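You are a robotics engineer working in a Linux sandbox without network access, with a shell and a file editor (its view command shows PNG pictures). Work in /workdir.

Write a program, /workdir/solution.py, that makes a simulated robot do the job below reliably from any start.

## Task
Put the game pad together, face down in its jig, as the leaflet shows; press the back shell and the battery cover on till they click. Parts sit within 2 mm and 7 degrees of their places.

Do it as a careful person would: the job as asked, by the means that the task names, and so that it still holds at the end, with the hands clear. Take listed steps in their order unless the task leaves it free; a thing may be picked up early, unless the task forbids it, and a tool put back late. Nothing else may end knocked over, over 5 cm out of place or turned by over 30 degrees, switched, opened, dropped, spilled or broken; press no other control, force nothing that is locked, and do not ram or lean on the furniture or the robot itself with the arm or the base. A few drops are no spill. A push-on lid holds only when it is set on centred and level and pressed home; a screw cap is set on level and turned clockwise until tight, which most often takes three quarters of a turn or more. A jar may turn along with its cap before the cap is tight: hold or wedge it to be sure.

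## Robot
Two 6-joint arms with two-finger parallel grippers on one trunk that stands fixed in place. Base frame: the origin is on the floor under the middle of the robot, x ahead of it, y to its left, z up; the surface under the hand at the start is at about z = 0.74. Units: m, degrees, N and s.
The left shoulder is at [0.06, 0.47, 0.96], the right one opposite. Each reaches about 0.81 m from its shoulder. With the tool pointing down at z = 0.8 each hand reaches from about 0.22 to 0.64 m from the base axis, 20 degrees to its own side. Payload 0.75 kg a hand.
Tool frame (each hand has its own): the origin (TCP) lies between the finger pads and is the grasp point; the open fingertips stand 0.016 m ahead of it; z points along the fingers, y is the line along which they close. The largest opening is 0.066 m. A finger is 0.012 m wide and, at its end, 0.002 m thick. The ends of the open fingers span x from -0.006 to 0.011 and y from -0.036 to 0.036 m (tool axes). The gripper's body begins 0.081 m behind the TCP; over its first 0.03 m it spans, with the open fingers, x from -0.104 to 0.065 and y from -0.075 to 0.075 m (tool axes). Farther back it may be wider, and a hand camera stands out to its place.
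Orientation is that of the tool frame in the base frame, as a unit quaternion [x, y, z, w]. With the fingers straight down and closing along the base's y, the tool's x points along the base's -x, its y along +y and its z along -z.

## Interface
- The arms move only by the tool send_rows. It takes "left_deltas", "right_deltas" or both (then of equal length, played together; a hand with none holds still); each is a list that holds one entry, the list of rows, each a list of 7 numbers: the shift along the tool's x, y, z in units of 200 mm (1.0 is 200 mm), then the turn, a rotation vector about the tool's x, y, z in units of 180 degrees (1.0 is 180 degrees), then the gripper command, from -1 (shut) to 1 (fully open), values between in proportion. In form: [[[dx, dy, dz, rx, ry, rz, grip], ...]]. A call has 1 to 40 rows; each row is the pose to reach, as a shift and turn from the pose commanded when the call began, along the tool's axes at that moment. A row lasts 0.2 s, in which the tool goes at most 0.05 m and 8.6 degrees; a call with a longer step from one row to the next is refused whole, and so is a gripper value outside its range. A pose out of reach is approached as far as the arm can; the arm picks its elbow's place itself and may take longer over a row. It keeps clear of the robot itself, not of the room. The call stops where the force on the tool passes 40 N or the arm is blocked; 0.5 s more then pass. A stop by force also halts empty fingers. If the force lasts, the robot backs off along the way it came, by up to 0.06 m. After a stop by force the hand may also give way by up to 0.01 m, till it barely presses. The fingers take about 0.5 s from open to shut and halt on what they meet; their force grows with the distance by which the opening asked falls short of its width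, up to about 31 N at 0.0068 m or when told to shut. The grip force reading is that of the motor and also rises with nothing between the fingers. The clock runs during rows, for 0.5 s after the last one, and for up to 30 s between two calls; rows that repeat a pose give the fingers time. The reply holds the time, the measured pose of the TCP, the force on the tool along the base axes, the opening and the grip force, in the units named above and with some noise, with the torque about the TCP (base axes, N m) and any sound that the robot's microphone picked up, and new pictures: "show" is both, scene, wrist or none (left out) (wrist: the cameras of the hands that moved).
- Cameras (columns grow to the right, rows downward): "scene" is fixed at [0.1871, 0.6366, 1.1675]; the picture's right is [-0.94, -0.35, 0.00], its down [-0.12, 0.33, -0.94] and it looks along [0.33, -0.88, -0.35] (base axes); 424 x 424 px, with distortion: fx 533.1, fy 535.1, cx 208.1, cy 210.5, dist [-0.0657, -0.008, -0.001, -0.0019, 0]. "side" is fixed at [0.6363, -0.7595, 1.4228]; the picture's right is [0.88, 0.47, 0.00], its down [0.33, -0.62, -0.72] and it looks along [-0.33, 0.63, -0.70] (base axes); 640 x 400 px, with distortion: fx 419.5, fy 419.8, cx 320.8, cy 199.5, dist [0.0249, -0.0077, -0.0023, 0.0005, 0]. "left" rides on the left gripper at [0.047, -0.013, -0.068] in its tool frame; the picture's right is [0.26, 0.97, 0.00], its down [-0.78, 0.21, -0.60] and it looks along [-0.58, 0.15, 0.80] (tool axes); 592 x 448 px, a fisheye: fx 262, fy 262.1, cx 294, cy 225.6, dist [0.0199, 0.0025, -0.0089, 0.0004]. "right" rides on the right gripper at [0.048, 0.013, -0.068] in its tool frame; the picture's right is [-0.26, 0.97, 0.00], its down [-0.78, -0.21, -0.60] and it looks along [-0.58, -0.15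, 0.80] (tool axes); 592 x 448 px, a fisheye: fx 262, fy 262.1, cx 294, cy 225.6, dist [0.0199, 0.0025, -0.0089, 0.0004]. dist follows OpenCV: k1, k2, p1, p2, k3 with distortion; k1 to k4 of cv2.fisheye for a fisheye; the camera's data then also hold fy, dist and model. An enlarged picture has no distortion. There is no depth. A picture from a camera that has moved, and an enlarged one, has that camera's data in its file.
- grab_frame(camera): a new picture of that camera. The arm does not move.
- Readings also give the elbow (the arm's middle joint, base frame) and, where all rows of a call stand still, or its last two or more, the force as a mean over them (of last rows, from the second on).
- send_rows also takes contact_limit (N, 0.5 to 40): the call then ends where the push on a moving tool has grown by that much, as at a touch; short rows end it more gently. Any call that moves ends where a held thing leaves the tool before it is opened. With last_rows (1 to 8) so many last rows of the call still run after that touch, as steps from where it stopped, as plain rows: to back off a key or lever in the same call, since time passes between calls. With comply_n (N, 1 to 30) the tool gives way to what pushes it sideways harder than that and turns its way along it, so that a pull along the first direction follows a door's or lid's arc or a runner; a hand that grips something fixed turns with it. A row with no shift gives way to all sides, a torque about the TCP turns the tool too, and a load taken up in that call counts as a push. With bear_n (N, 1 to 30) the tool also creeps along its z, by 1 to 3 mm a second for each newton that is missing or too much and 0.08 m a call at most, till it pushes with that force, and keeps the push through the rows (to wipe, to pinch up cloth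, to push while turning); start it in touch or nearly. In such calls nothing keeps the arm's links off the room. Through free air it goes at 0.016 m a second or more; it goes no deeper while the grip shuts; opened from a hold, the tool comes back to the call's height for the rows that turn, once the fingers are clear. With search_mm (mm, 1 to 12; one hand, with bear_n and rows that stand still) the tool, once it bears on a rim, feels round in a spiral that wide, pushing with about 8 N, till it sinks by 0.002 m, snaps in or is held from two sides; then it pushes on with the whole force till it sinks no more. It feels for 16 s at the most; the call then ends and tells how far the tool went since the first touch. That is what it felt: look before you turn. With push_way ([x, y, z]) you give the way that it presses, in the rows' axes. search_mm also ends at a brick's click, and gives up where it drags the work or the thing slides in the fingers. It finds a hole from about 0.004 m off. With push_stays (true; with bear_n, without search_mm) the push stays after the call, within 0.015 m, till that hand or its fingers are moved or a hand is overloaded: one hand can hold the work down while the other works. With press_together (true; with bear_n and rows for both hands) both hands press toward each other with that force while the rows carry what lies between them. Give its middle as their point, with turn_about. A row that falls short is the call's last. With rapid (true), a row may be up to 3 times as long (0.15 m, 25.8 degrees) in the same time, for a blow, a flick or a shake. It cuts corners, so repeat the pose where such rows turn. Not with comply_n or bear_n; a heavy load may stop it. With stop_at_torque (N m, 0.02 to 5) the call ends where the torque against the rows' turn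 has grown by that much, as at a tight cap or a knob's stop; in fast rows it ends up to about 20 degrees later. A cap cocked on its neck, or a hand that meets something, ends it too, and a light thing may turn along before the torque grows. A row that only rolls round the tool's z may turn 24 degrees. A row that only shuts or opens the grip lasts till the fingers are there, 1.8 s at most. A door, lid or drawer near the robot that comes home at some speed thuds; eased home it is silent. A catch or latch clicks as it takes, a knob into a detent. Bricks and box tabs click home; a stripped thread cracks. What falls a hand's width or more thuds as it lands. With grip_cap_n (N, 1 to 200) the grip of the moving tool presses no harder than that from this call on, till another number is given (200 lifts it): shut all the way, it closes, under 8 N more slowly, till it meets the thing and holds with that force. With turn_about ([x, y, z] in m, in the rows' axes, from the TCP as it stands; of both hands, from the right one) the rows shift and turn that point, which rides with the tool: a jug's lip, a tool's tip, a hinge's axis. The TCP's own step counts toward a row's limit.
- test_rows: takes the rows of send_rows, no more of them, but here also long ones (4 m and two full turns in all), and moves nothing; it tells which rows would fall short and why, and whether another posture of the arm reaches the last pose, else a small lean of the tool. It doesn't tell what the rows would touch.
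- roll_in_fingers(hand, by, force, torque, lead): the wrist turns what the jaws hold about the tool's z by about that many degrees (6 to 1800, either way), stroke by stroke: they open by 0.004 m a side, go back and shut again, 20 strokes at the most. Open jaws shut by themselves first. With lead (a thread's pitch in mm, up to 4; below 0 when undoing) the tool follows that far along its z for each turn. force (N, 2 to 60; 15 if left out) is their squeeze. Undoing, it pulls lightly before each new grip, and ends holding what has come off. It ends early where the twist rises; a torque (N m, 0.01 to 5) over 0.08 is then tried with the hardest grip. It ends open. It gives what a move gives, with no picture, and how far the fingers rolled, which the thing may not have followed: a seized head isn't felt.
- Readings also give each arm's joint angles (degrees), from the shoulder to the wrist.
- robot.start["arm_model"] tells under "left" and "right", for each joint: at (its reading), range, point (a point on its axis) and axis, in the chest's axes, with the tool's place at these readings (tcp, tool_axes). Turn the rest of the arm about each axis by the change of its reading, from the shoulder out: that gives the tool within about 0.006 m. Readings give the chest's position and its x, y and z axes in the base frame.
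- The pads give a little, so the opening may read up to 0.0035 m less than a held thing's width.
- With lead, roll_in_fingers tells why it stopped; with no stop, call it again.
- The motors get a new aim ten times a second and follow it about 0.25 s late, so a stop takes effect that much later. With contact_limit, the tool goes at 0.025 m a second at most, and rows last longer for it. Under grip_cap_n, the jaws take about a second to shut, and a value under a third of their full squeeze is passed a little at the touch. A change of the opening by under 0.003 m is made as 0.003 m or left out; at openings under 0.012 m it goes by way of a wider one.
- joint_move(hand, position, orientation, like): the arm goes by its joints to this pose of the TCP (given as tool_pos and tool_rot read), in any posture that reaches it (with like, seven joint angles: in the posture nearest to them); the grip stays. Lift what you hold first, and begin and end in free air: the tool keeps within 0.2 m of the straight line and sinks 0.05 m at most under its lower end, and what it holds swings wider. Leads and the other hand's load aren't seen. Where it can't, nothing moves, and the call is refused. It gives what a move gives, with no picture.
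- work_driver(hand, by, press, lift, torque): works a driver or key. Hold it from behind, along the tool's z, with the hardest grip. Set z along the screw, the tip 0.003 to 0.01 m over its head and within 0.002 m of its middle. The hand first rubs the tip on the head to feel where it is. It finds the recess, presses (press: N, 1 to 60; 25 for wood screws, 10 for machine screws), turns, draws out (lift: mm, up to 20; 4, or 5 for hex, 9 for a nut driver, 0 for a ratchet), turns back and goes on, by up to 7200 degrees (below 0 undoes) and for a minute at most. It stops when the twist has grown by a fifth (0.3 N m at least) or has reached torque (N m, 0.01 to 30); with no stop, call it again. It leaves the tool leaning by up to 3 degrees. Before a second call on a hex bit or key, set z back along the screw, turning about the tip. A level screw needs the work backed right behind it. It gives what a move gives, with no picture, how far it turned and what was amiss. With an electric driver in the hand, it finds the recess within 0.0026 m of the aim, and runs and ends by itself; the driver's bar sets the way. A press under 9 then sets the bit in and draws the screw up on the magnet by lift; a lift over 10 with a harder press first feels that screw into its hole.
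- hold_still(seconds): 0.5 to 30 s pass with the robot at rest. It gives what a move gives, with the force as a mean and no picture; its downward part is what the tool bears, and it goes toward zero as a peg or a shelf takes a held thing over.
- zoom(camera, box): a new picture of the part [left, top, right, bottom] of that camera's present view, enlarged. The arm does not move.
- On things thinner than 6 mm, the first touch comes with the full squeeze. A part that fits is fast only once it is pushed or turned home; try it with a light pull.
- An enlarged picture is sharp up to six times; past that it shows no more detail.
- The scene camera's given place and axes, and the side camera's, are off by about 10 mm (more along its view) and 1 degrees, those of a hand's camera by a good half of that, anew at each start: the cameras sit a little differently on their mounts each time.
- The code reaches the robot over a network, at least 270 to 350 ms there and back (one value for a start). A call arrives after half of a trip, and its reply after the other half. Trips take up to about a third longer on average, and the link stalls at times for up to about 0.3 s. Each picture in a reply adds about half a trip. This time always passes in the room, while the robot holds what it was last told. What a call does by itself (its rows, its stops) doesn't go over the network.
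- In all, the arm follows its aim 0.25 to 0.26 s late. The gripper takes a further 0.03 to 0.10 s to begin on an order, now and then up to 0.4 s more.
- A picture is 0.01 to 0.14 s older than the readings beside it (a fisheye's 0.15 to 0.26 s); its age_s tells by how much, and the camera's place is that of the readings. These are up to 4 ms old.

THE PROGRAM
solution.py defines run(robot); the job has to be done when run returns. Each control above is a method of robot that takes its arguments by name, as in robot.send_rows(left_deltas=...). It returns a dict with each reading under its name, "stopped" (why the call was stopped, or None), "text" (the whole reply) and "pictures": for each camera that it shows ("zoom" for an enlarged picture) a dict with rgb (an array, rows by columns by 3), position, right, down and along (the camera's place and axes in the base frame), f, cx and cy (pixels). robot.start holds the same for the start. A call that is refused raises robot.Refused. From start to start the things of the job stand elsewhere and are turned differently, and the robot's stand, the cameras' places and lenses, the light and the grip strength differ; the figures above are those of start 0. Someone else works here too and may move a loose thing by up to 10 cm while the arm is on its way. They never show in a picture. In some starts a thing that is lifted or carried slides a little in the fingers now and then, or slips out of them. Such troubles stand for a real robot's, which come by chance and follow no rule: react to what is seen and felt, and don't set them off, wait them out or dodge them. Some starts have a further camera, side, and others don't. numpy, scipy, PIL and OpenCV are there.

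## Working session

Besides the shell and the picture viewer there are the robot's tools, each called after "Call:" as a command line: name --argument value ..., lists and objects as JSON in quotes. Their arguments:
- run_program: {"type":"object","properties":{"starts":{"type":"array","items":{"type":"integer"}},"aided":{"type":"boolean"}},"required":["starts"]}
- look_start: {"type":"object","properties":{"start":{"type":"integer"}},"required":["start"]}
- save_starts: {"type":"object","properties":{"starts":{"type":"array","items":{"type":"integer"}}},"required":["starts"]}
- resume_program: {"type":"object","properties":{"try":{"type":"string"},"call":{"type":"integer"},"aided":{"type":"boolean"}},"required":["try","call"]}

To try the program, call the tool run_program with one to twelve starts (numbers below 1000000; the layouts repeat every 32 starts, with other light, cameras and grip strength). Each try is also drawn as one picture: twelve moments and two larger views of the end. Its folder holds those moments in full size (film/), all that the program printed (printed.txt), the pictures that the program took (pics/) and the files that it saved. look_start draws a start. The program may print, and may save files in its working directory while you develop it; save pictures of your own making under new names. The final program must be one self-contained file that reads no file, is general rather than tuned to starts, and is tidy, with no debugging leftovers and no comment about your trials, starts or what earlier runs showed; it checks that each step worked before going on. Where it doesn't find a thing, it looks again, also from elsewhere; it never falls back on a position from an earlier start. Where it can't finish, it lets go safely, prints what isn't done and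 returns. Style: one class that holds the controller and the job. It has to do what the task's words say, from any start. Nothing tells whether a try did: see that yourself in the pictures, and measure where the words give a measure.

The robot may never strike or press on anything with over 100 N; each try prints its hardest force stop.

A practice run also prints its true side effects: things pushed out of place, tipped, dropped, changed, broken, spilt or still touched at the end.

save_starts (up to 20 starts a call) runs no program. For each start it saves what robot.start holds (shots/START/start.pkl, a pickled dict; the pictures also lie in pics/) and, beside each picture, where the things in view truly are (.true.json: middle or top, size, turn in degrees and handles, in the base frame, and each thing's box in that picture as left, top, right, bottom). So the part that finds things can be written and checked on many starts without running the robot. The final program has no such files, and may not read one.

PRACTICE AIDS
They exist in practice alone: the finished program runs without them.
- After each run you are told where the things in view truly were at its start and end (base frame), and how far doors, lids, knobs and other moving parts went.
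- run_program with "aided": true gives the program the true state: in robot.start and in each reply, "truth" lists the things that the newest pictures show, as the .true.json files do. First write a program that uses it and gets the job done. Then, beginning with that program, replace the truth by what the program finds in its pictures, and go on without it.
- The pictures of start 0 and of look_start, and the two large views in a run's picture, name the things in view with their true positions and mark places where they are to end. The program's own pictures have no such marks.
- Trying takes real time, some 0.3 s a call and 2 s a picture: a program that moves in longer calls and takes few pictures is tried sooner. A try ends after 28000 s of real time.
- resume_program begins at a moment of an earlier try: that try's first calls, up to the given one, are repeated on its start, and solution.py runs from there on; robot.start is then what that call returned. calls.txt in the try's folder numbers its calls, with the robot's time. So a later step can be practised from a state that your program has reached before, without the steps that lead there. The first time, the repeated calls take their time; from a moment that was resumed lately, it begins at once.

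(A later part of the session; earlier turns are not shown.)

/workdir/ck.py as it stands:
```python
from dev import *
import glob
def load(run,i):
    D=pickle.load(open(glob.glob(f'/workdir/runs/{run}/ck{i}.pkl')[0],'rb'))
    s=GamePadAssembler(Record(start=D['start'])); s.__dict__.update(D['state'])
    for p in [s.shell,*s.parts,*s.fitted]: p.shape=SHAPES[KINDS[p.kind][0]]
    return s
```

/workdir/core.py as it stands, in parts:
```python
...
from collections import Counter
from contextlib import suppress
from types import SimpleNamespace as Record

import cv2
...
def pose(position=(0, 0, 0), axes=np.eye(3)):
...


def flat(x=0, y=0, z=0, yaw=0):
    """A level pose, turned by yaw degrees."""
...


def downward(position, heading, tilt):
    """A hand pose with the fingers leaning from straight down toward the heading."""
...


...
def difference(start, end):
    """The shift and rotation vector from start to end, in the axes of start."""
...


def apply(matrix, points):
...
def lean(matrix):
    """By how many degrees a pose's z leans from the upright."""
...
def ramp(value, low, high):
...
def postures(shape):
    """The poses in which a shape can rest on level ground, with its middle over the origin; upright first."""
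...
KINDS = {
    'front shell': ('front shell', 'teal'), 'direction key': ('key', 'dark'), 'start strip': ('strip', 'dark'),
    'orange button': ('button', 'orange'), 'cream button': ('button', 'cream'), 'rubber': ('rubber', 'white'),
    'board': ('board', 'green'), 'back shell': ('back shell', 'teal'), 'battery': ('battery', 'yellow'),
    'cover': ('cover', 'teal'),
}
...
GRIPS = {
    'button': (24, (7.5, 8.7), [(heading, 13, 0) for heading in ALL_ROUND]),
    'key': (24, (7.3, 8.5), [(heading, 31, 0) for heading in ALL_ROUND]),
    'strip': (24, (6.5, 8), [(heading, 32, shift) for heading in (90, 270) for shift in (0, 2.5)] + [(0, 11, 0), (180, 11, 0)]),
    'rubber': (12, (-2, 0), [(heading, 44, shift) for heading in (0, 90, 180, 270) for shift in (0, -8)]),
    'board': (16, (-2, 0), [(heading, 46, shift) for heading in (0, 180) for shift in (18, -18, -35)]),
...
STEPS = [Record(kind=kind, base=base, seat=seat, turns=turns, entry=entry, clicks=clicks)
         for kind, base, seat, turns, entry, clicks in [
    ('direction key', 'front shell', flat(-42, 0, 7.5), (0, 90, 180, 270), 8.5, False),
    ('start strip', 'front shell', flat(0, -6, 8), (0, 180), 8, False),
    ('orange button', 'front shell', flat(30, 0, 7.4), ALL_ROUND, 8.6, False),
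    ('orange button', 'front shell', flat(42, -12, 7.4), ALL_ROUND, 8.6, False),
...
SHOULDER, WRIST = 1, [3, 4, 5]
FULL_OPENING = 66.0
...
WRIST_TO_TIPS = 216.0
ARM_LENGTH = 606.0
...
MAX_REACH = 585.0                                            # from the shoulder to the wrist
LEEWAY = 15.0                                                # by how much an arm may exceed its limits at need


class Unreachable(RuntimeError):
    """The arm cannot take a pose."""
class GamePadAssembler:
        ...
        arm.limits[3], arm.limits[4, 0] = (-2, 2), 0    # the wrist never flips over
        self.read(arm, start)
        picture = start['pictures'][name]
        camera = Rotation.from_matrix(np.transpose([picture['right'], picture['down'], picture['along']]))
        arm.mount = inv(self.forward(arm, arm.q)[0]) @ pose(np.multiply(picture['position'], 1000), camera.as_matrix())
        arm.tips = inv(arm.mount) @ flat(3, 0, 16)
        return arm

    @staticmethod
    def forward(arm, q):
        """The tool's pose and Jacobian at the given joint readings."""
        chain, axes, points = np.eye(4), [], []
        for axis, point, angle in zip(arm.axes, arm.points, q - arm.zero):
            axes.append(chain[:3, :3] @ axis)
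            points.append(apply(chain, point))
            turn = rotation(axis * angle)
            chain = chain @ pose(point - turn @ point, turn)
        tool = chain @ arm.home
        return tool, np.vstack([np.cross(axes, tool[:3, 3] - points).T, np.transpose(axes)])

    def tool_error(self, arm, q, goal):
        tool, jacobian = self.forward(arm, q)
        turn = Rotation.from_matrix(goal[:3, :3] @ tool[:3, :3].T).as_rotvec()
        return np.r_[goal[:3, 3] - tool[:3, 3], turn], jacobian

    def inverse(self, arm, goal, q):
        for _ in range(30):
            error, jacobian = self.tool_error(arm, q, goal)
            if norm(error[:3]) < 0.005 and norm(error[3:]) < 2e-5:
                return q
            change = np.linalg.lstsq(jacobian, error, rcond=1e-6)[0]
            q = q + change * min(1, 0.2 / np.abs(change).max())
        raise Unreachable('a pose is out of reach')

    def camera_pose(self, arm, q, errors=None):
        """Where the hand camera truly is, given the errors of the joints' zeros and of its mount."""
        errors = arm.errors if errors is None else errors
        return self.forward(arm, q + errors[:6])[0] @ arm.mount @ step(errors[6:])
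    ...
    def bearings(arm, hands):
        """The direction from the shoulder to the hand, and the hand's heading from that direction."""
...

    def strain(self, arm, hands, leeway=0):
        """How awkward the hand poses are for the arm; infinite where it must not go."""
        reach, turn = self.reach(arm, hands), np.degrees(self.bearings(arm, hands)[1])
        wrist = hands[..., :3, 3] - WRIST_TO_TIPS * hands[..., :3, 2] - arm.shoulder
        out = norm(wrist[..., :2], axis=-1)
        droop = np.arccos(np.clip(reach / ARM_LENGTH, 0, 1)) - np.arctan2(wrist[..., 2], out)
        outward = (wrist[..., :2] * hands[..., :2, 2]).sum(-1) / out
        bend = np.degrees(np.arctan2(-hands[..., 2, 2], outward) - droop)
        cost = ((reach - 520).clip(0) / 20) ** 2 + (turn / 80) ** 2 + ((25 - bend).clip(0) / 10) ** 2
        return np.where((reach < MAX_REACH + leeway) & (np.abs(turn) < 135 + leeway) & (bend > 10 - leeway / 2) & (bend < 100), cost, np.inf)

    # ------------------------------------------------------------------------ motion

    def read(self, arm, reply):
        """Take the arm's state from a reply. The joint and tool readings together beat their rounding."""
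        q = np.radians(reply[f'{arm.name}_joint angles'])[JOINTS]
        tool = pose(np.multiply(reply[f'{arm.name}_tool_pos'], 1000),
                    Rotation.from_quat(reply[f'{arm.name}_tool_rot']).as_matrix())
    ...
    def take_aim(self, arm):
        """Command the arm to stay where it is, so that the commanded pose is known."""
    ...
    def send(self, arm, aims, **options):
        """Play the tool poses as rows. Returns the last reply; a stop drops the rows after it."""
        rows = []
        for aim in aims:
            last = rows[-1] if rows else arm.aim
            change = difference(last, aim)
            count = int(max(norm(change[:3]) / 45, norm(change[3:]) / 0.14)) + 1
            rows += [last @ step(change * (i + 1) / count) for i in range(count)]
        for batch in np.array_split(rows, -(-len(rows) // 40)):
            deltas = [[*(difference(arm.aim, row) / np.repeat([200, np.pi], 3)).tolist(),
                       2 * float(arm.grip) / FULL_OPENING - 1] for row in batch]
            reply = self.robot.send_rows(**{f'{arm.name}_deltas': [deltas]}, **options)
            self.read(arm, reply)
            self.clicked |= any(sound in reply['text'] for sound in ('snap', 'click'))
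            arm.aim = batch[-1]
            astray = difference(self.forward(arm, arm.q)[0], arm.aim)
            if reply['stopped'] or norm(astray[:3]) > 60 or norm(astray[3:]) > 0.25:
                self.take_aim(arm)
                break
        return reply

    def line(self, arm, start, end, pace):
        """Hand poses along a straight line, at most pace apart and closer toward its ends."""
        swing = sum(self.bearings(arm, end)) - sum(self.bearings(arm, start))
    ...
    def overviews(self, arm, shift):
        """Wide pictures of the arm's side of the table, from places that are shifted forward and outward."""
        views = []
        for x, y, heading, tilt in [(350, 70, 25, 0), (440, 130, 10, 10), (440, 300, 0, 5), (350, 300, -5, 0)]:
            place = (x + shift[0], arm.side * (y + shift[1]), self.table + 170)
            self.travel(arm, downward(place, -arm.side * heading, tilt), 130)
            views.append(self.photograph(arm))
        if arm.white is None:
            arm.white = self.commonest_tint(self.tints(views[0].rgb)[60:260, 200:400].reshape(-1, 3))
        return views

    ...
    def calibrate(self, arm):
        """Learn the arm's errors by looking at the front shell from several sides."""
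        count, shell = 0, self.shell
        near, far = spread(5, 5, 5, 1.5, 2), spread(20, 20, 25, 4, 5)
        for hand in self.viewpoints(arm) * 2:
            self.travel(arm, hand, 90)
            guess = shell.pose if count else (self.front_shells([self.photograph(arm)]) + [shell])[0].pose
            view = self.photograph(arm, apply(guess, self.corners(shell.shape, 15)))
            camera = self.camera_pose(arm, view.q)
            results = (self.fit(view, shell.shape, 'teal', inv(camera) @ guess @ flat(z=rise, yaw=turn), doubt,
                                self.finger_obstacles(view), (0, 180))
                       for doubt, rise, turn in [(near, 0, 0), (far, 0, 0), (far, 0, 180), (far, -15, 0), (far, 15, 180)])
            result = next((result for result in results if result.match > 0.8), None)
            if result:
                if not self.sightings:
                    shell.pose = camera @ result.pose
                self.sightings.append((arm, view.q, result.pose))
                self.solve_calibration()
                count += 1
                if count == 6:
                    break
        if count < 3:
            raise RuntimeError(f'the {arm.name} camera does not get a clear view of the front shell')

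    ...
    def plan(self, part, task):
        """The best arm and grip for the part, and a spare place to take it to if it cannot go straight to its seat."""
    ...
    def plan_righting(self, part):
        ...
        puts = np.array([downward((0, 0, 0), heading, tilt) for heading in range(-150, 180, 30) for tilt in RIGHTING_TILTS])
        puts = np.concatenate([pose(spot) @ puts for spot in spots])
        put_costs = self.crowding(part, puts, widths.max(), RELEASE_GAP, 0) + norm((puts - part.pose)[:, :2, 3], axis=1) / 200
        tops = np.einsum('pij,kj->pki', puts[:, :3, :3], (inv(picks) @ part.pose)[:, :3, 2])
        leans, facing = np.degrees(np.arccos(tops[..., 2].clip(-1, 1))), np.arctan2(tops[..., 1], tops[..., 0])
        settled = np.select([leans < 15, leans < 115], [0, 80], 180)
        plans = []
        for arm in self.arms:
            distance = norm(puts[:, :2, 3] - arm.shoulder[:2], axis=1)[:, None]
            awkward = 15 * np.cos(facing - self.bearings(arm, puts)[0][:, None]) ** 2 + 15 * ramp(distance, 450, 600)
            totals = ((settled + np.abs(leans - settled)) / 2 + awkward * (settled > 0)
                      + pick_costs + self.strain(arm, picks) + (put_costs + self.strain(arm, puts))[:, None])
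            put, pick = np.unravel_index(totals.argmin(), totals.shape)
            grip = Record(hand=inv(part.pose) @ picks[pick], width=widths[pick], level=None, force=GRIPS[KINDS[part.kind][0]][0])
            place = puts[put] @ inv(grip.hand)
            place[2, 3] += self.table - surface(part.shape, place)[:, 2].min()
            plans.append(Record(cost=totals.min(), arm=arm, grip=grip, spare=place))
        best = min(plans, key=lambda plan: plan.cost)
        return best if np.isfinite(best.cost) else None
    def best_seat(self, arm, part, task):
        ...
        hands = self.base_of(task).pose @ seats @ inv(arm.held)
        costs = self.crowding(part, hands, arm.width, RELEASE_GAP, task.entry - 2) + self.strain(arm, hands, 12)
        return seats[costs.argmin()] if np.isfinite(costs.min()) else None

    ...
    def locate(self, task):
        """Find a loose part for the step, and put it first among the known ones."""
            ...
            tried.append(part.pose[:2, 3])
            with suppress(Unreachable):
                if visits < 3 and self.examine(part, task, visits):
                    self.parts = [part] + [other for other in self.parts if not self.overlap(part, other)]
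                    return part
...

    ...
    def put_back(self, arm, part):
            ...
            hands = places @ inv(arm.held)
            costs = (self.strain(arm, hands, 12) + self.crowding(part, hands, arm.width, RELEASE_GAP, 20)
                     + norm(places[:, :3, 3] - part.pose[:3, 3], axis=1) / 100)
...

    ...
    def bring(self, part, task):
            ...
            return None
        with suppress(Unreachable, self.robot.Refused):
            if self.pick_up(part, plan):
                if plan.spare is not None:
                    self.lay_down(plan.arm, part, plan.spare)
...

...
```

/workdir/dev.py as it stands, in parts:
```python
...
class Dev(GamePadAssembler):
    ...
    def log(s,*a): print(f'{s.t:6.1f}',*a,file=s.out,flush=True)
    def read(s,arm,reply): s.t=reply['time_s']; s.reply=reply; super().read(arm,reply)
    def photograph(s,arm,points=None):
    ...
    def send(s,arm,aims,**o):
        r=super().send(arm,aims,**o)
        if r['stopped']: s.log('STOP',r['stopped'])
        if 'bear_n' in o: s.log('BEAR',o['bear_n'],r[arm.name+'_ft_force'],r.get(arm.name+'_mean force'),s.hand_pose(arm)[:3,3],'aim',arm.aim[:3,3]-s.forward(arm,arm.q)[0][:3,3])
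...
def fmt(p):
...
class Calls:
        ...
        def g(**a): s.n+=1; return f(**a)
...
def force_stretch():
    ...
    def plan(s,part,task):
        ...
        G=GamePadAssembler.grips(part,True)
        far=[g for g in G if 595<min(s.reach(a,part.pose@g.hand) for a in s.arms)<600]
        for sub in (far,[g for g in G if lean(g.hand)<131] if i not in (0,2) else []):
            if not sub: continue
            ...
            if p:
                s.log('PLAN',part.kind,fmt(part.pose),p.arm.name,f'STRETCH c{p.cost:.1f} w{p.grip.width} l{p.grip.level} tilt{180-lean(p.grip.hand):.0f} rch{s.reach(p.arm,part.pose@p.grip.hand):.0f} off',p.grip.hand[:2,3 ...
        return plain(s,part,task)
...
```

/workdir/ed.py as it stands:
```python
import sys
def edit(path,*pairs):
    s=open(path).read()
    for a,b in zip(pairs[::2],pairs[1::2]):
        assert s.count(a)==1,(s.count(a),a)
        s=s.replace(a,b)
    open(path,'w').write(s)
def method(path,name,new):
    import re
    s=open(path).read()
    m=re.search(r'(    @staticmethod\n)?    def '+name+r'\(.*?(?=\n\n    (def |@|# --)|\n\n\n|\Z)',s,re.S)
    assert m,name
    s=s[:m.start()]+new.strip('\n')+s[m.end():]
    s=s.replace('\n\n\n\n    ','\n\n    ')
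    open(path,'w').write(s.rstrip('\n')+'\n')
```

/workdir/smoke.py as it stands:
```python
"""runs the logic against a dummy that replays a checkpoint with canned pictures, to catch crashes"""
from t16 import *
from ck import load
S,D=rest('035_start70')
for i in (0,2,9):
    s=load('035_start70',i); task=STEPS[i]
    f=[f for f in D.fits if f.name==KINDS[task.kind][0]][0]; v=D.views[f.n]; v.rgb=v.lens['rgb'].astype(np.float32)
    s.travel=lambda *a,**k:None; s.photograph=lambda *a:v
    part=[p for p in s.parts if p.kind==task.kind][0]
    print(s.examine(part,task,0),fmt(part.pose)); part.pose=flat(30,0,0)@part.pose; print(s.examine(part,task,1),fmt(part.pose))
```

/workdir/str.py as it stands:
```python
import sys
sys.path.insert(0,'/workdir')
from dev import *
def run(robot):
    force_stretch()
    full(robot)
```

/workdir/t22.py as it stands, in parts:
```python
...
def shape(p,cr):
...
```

```bash
cd /workdir && cp core.py old/core_040.py && cat > e3.py <<'E'
from ed import *
edit('core.py',
'''LEEWAY = 15.0                                                # by how much an arm may exceed its limits at need
''','''LEEWAY = 10.0                                                # by how much an arm may exceed its limits at need
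SHOULDER_LEVEL = np.radians(80.5)                            # the shoulder's reading with the upper arm level
TRUNK_FRONT = 258.0                                          # how far ahead a low hand must stay
''',
'''self.strain(arm, hands, 12)
        return seats''','''self.strain(arm, hands, LEEWAY - 2)
        return seats''',
'''(self.strain(arm, hands, 12) + self.crowding''','''(self.strain(arm, hands, LEEWAY - 2) + self.crowding''',
'''            astray = difference(self.forward(arm, arm.q)[0], arm.aim)
            if reply['stopped'] or norm(astray[:3]) > 60 or norm(astray[3:]) > 0.25:
                self.take_aim(arm)
                break
''','''            astray = difference(self.forward(arm, arm.q)[0], arm.aim)
            if 'out of reach' in reply['text']:
                self.take_aim(arm)
                raise Unreachable('the arm falls short of a pose')
            if reply['stopped'] or norm(astray[:3]) > 60 or norm(astray[3:]) > 0.25:
                self.take_aim(arm)
                break
''',
'''            self.travel(arm, downward(place, -arm.side * heading, tilt), 130)
''','''            with suppress(Unreachable):
                self.travel(arm, downward(place, -arm.side * heading, tilt), 130)
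''',
'''            self.travel(arm, hand, 90)
''','''            with suppress(Unreachable):
                self.travel(arm, hand, 90)
''',
'''            with suppress(Unreachable):
                part = self.locate(task)
''','''            with suppress(Unreachable, self.robot.Refused):
                part = self.locate(task)
''')
method('core.py','strain','''
    def strain(self, arm, hands, leeway=0):
        """How awkward the hand poses are for the arm; infinite where it must not go."""
        reach, turn = self.reach(arm, hands), np.degrees(self.bearings(arm, hands)[1])
        wrist = hands[..., :3, 3] - WRIST_TO_TIPS * hands[..., :3, 2] - arm.shoulder
        out = norm(wrist[..., :2], axis=-1)
        elbow, rise = np.arccos(np.clip(reach / ARM_LENGTH, 0, 1)), np.arctan2(wrist[..., 2], out)
        outward = (wrist[..., :2] * hands[..., :2, 2]).sum(-1) / out
        bend = np.degrees(np.arctan2(-hands[..., 2, 2], outward) - elbow + rise)
        travel = np.degrees(arm.limits[SHOULDER, 1] + arm.errors[SHOULDER] - SHOULDER_LEVEL + elbow + rise)
        room = hands[..., 0, 3] - 110 * hands[..., 0, 2].clip(0) + 0.3 * (hands[..., 2, 3] - self.table) - TRUNK_FRONT
        cost = (((reach - 520).clip(0) / 20) ** 2 + (turn / 80) ** 2 + ((25 - bend).clip(0) / 10) ** 2
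                + (2 - travel).clip(0) ** 2 + ((20 - room).clip(0) / 8) ** 2)
        allowed = ((reach < MAX_REACH + leeway) & (np.abs(turn) < 135 + leeway) & (bend > 10 - leeway / 2) & (bend < 100)
                   & (travel > 0.8 - leeway / 12) & (room > -leeway / 3))
        return np.where(allowed, cost, np.inf)
''')
method('core.py','grips','''
    @staticmethod
    def grips(part, stretched):
        """The ways to hold a part: the hand's pose in the part's frame, and what speaks against each.

        A stretched arm may take it nearer its end, a little askew and with the fingers leaning farther.
        """
        force, levels, sides = GRIPS[KINDS[part.kind][0]]
        angular = stretched and part.shape.size[0] > 31
        grips = []
        for level, (heading, width, shift), skew in product(levels, sides, (0, -10, 10, -20, 20) if angular else (0,)):
            shift -= angular * min((sum(part.shape.size[:2]) - width) / 4, 22 if shift else 14) * (1 - abs(skew) / 40)
            span = round(width / np.cos(np.radians(skew)) + 12 * abs(np.tan(np.radians(skew))))
            for tilt in range(0, 55 if stretched else 45, 5) if span < FULL_OPENING - 6 else ():
                ahead = -5 + 0.12 * tilt + 5 * np.cos(np.radians(tilt))
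                hand = (flat(yaw=heading) @ flat(shift, yaw=skew)
                        @ downward((ahead, 0, level + 5 * np.sin(np.radians(tilt))), 0, tilt))
                cost = (((tilt - 10) / 15) ** 2 + (shift / 20) ** 2 + (skew / 4) ** 2
                        + 3 * (level != levels[0]) + 8 * (width < 12))
                grips.append(Record(hand=hand, width=span, level=level, force=force, cost=cost))
        return grips
''')
edit('core.py','''from contextlib import suppress
''','''from contextlib import suppress
from itertools import product
''')
E
python e3.py && python smoke.py && time python t39.py 15 685 705
```

```text
True [343.3 38.1 739.6 y-112.5 t0.1]
False [373.3 38.1 739.6 y-112.5 t0.1]
True [290.4 -107.7 740.1 y-44.4 t0.2]
False [320.4 -107.7 740.1 y-44.4 t0.2]
True [489.6 -282.7 739.5 y-28.3 t0.0]
False [519.6 -282.7 739.5 y-28.3 t0.0]
[(('back shell', False), 5), (('back shell', True), 4), (('battery', True), 15), (('cover', True), 15), (('direction key', True), 15), (('orange button', True), 15), (('start strip', True), 15)]
('037_start16', 'back shell', '[627.3 -64.7 741.4 y-88.9 t0.0]', 697)
('037_start20', 'back shell', '[618.0 -58.8 740.0 y-94.4 t0.0]', 693)
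('037_start16', 'back shell', '[651.3 117.5 741.4 y-101.4 t0.0]', 688)
('037_start19', 'back shell', '[592.6 -18.2 740.2 y93.3 t0.0]', 698)
('037_start20', 'back shell', '[645.4 103.9 740.0 y-127.1 t0.0]', 690)
real	1m36.584s
user	1m30.325s
sys	0m6.230s
```

```bash
cd /workdir && cat t38.py | head -40; ls shots | tr '\n' ' '; python t38.py 2>&1 | tail -30
```

```text
from ck import *
seen={}
for r in sorted(glob.glob('runs/03[2-7]*'))[::-1]:
    k=int(r.split('start')[1])%32
    if k in seen or not os.path.exists(r+'/ck0.pkl'): continue
    try: s=load(os.path.basename(r),0)
    except Exception as e: continue
    seen[k]=s.shell.pose[:2,3],[(p.kind,p.pose[:2,3]) for p in s.parts]
rows=[]
for k,(c,ps) in seen.items():
    for kind,p in ps: rows.append((round(min(norm(p-(60,470)),norm(p-(60,-470)))),k,kind,p.round().tolist(),(p-c).round().tolist()))
rows.sort(reverse=True); print(len(seen))
for r in rows[:14]: print(r)
print(sorted((round(min(norm(c-(60,470)),norm(c-(60,-470)))),c.round().tolist()) for c,_ in seen.values())[::-1][:6])
P=np.array([r[3] for r in rows]); Q=np.array([r[4] for r in rows]); print(P.min(0),P.max(0),Q.min(0),Q.max(0))
0 1 10 11 12 13 14 15 2 3 4 5 6 7 8 9 21
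(700, 9, 'cover', [589.0, -11.0], [109.0, 37.0])
(698, 16, 'start strip', [638.0, 79.0], [113.0, 136.0])
(697, 11, 'direction key', [589.0, 16.0], [116.0, 13.0])
(692, 12, 'orange button', [598.0, -34.0], [120.0, 67.0])
(683, 3, 'orange button', [590.0, 39.0], [64.0, 136.0])
(677, 7, 'battery', [572.0, -27.0], [96.0, 29.0])
(666, 6, 'battery', [574.0, 48.0], [99.0, 53.0])
(663, 2, 'start strip', [599.0, 83.0], [123.0, 127.0])
(659, 21, 'cream button', [587.0, -74.0], [117.0, 80.0])
(649, 21, 'board', [556.0, 51.0], [86.0, 205.0])
(643, 1, 'orange button', [680.0, -298.0], [110.0, -197.0])
(641, 8, 'back shell', [613.0, -144.0], [88.0, -144.0])
(639, 5, 'start strip', [598.0, -125.0], [122.0, -28.0])
(638, 3, 'start strip', [604.0, -136.0], [78.0, -39.0])
[(662, [528.0, 3.0]), (661, [525.0, -0.0]), (629, [570.0, -101.0]), (624, [473.0, 3.0]), (623, [525.0, -56.0]), (623, [475.0, -6.0])]
[ 287. -424.] [680. 386.] [-194. -284.] [150. 362.]
```

```bash
cd /workdir && cat > e4.py <<'E'
from ed import *
edit('dev.py',
'''        far=[g for g in G if 595<min(s.reach(a,part.pose@g.hand) for a in s.arms)<600]
        for sub in (far,[g for g in G if lean(g.hand)<131] if i not in (0,2) else []):''',
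'''        far=[g for g in G if 588<min(s.reach(a,part.pose@g.hand) for a in s.arms)<595]
        skew=lambda g:abs((np.degrees(np.arctan2(g.hand[0,1],g.hand[1,1]))+45)%90-45)
        for sub in (far,[g for g in G if lean(g.hand)<141 and skew(g)>(15 if (i+s.nfit)%2 else 5)] if i not in (0,2) else []):''',
'''STRETCH c{p.cost:.1f}''','''STRETCH skew{skew(p.grip):.0f} c{p.cost:.1f}''',
'''        r=super().send(arm,aims,**o)
        if r['stopped']''','''        try: r=super().send(arm,aims,**o)
        except Unreachable: s.log('TEXT short',[l for l in s.short.split('\\n') if 'out of reach' in l]); raise
        if r['stopped']''',
'''s.t=reply['time_s']; s.reply=reply; super().read(arm,reply)''','''s.t=reply['time_s']; s.reply=reply; s.short=reply['text'] if 'out of reach' in reply.get('text','') else getattr(s,'short',''); super().read(arm,reply)''')
E
python e4.py && python t24.py 1 | tail -8 && cp str.py solution.py
```

```text
035_start33 start strip [622.5 -74.1 751.5 y-102.9 t180.0] ['180'] none
035_start33 orange button [515.9 -176.5 752.7 y48.8 t180.0] ['180'] none
035_start64 orange button [407.3 -147.1 752.7 y-91.9 t180.0] ['180', 'r100/c54', 'r80/c40', 'r80/c40', 'r80/c40', 'r80/c40'] loop
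035_start64 cream button [412.8 -83.6 752.7 y-56.9 t180.0] ['180', 'r100/c55', 'r80/c40', 'r80/c40', 'r80/c40', 'r80/c40'] loop
035_start70 orange button [319.5 -84.0 751.6 y54.0 t180.0] ['180', 'r100/c54', 'r80/c40', 'r80/c40', 'r80/c40', 'r80/c40'] loop
035_start74 orange button [415.3 -102.5 751.3 y-105.2 t180.0] ['180', 'r100/c54', 'r80/c40', 'r80/c40', 'r80/c40', 'r80/c40'] loop
[(('cover', 'ok1'), 3), (('cover', 'ok2'), 9), (('cream', 'loop'), 1), (('cream', 'ok1'), 3), (('cream', 'ok2'), 8), (('direc', 'ok1'), 6), (('direc', 'ok2'), 6), (('orang', 'loop'), 3), (('orang', 'none'), 1), (('orang', 'ok1'), 2), (('orang', 'ok2'), 5), (('orang', 'ok3'), 1), (('start', 'none'), 1), (('start', 'ok1'), 1), (('start', 'ok2'), 9), (('start', 'ok3'), 1)]
{'button': [0, 80, 180], 'key': [0, 75, 180], 'strip': [0, 76, 180], 'cover': [0, 90, 180], 'battery': [0, 90, 180]}
```

```bash
cd /workdir && cat t24.py; cp core.py /tmp/core_new.py; cp old/core_040.py core.py; python t24.py 1 | tail -8; cp /tmp/core_new.py core.py
```

```text
from ck import *
rng=np.random.default_rng(int(sys.argv[1]))
stat=Counter()
for run in ['035_start3','035_start33','035_start40','035_start64','035_start70','035_start74']:
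  for i in (0,1,2,4,11):
    for rep in range(2):
        s=load(run,i); task=STEPS[i]; part=[p for p in s.parts if p.kind==task.kind][0]
        P=postures(part.shape); g=s.ground_map(part)
        for _ in range(99):
            xy=part.pose[:2,3]+(s.shell.pose[:2,3]-part.pose[:2,3])*rng.random()+rng.normal(0,25,2)
            part.pose=flat(*xy,s.table,rng.random()*360)@P[rng.integers(1,len(P))]
            if g[s.footprint(surface(part.shape,part.pose))].max()<1: break
        seq=[f'{lean(part.pose):.0f}']; p0=fmt(part.pose); out='loop'
        for k in range(5):
            p=s.plan(part,task)
            if p is None: out='none'; break
            L=lean(p.spare); seq.append(f'{p.arm.name[0]}{L:.0f}/c{p.cost:.0f}')
            try:
                arm=p.arm; arm.q=np.radians([arm.side*-10,20,60,0,70,0]); 
                for h in (part.pose@p.grip.hand,p.spare@p.grip.hand):
                    e=s.easiest_hand(h[:3,3]+(0,0,70),10,[arm])[1]
                    arm.q=s.route(arm,[e,s.raised(arm,h,70),h],35)[-1]
            except Unreachable as e: seq.append(str(e)); out='unreach'; break
            if L<15: out=f'ok{k+1}'; break
            q=min(P[1:],key=lambda q:abs(lean(q)-L)) if L>115 else P[1]
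            top=p.spare[:3,2]; c=apply(p.spare,np.array([0,0,6.])); t0=q[:3,2]
            part.pose=flat(*c[:2],s.table,np.degrees(np.arctan2(top[1],top[0])-np.arctan2(t0[1],t0[0])))@q
        stat[task.kind[:5],out]+=1
        if out not in('ok1','ok2','ok3'): print(run,task.kind,p0,seq,out)
print(sorted(stat.items()))
print({k:[round(float(lean(q))) for q in postures(SHAPES[k])] for k in ('button','key','strip','cover','battery')})
035_start33 start strip [622.5 -74.1 751.5 y-102.9 t180.0] ['180'] none
035_start33 orange button [515.9 -176.5 752.7 y48.8 t180.0] ['180'] none
035_start40 direction key [587.6 16.1 754.1 y-30.7 t75.3] ['75', 'r75/c57', 'a pose is out of reach'] unreach
[(('cover', 'ok1'), 3), (('cover', 'ok2'), 9), (('cream', 'ok1'), 3), (('cream', 'ok2'), 9), (('direc', 'ok1'), 6), (('direc', 'ok2'), 5), (('direc', 'unreach'), 1), (('orang', 'none'), 1), (('orang', 'ok1'), 2), (('orang', 'ok2'), 8), (('orang', 'ok3'), 1), (('start', 'none'), 1), (('start', 'ok1'), 1), (('start', 'ok2'), 9), (('start', 'ok3'), 1)]
{'button': [0, 80, 180], 'key': [0, 75, 180], 'strip': [0, 76, 180], 'cover': [0, 90, 180], 'battery': [0, 90, 180]}
```

```bash
cd /workdir && cat > t47.py <<'E'
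from ck import *
import core
s=load('035_start64',2); task=STEPS[2]; part=[p for p in s.parts if p.kind==task.kind][0]
P=postures(part.shape)
part.pose=flat(407.3,-147.1,s.table,-91.9)@P[2]
for k in range(4):
    p=s.plan(part,task); L=lean(p.spare)
    print(k,fmt(part.pose),'->',fmt(p.spare),p.arm.name,round(p.cost,1))
    for h in (part.pose@p.grip.hand,p.spare@p.grip.hand):
        print('    ',h[:3,3].round(),h[:3,2].round(2),'turn',np.degrees(s.bearings(p.arm,h)).round(),s.reach(p.arm,h).round(),s.strain(p.arm,h))
    if L<15: break
    q=min(P[1:],key=lambda q:abs(lean(q)-L)) if L>115 else P[1]
    top=p.spare[:3,2]; c=apply(p.spare,np.array([0,0,6.])); t0=q[:3,2]
    part.pose=flat(*c[:2],s.table,np.degrees(np.arctan2(top[1],top[0])-np.arctan2(t0[1],t0[0])))@q
E
python t47.py; cp old/core_040.py core.py; python t47.py; cp /tmp/core_new.py core.py
```

```text
0 [407.3 -147.1 752.7 y-91.9 t180.0] -> [296.4 -123.7 749.5 y-103.3 t100.0] right 54.3
     [ 408. -148.  745.] [ 0.27 -0.51 -0.82] turn [43. 75.] 521.0 0.8874141962313199
     [ 290. -120.  747.] [-0.61  0.35 -0.71] turn [57. 93.] 458.0 1.3601156297822476
1 [296.2 -123.6 746.0 y60.0 t79.8] -> [296.3 -123.7 746.1 y60.0 t79.9] right 40.1
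     [ 290. -120.  745.] [ 0.04  0.08 -1.  ] turn [57.  3.] 400.0 0.0016725665439831041
     [ 290. -120.  745.] [-0.04 -0.08 -1.  ] turn [57.  3.] 438.0 0.0017007337874041708
2 [296.1 -123.6 746.0 y58.2 t79.8] -> [296.3 -123.7 746.1 y60.0 t79.9] right 40.1
     [ 290. -120.  745.] [ 0.05  0.07 -1.  ] turn [57.  1.] 400.0 0.00033544615961879945
     [ 290. -120.  745.] [-0.04 -0.08 -1.  ] turn [57.  3.] 438.0 0.0017007337874041708
3 [296.1 -123.6 746.0 y58.2 t79.8] -> [296.3 -123.7 746.1 y60.0 t79.9] right 40.1
     [ 290. -120.  745.] [ 0.05  0.07 -1.  ] turn [57.  1.] 400.0 0.00033544615961879945
     [ 290. -120.  745.] [-0.04 -0.08 -1.  ] turn [57.  3.] 438.0 0.0017007337874041708
0 [407.3 -147.1 752.7 y-91.9 t180.0] -> [303.6 -136.3 749.5 y76.7 t100.0] right 54.1
     [ 408. -148.  745.] [ 0.27 -0.51 -0.82] turn [43. 75.] 521.0 0.8874141962313199
     [ 310. -140.  747.] [ 0.61 -0.35 -0.71] turn [ 53. -83.] 427.0 1.072890604535617
1 [303.8 -136.4 746.0 y-120.0 t79.8] -> [310.0 -138.9 741.1 y180.0 t0.2] right 1.8
     [ 309. -139.  746.] [-0.61  0.35 -0.71] turn [53. 97.] 462.0 1.4691735627380138
     [ 310. -140.  747.] [-0.   -0.57 -0.82] turn [53. 37.] 519.0 0.21547762251656255
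```

```bash
cd /workdir && cat > e5.py <<'E'
from ed import *
edit('core.py',
'''            distance = norm(puts[:, :2, 3] - arm.shoulder[:2], axis=1)[:, None]
            awkward = 15 * np.cos(facing - self.bearings(arm, puts)[0][:, None]) ** 2 + 15 * ramp(distance, 450, 600)
''','''            cramped = ramp(norm(puts[:, :2, 3] - arm.shoulder[:2], axis=1), 450, 600) + ramp(puts[:, 0, 3] - TRUNK_FRONT, 90, 60)
            awkward = 15 * (np.cos(facing - self.bearings(arm, puts)[0][:, None]) ** 2 + cramped[:, None])
''')
E
python e5.py; python t24.py 1 | tail -8; python t24.py 2 | tail -8
```

```text
035_start33 start strip [622.5 -74.1 751.5 y-102.9 t180.0] ['180'] none
035_start33 orange button [515.9 -176.5 752.7 y48.8 t180.0] ['180'] none
[(('cover', 'ok1'), 3), (('cover', 'ok2'), 9), (('cream', 'ok1'), 3), (('cream', 'ok2'), 9), (('direc', 'ok1'), 6), (('direc', 'ok2'), 6), (('orang', 'none'), 1), (('orang', 'ok1'), 2), (('orang', 'ok2'), 8), (('orang', 'ok3'), 1), (('start', 'none'), 1), (('start', 'ok1'), 1), (('start', 'ok2'), 9), (('start', 'ok3'), 1)]
{'button': [0, 80, 180], 'key': [0, 75, 180], 'strip': [0, 76, 180], 'cover': [0, 90, 180], 'battery': [0, 90, 180]}
[(('cover', 'ok1'), 1), (('cover', 'ok2'), 11), (('cream', 'ok1'), 2), (('cream', 'ok2'), 10), (('direc', 'ok1'), 6), (('direc', 'ok2'), 6), (('orang', 'ok1'), 3), (('orang', 'ok2'), 9), (('start', 'ok1'), 4), (('start', 'ok2'), 8)]
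{'button': [0, 80, 180], 'key': [0, 75, 180], 'strip': [0, 76, 180], 'cover': [0, 90, 180], 'battery': [0, 90, 180]}
```

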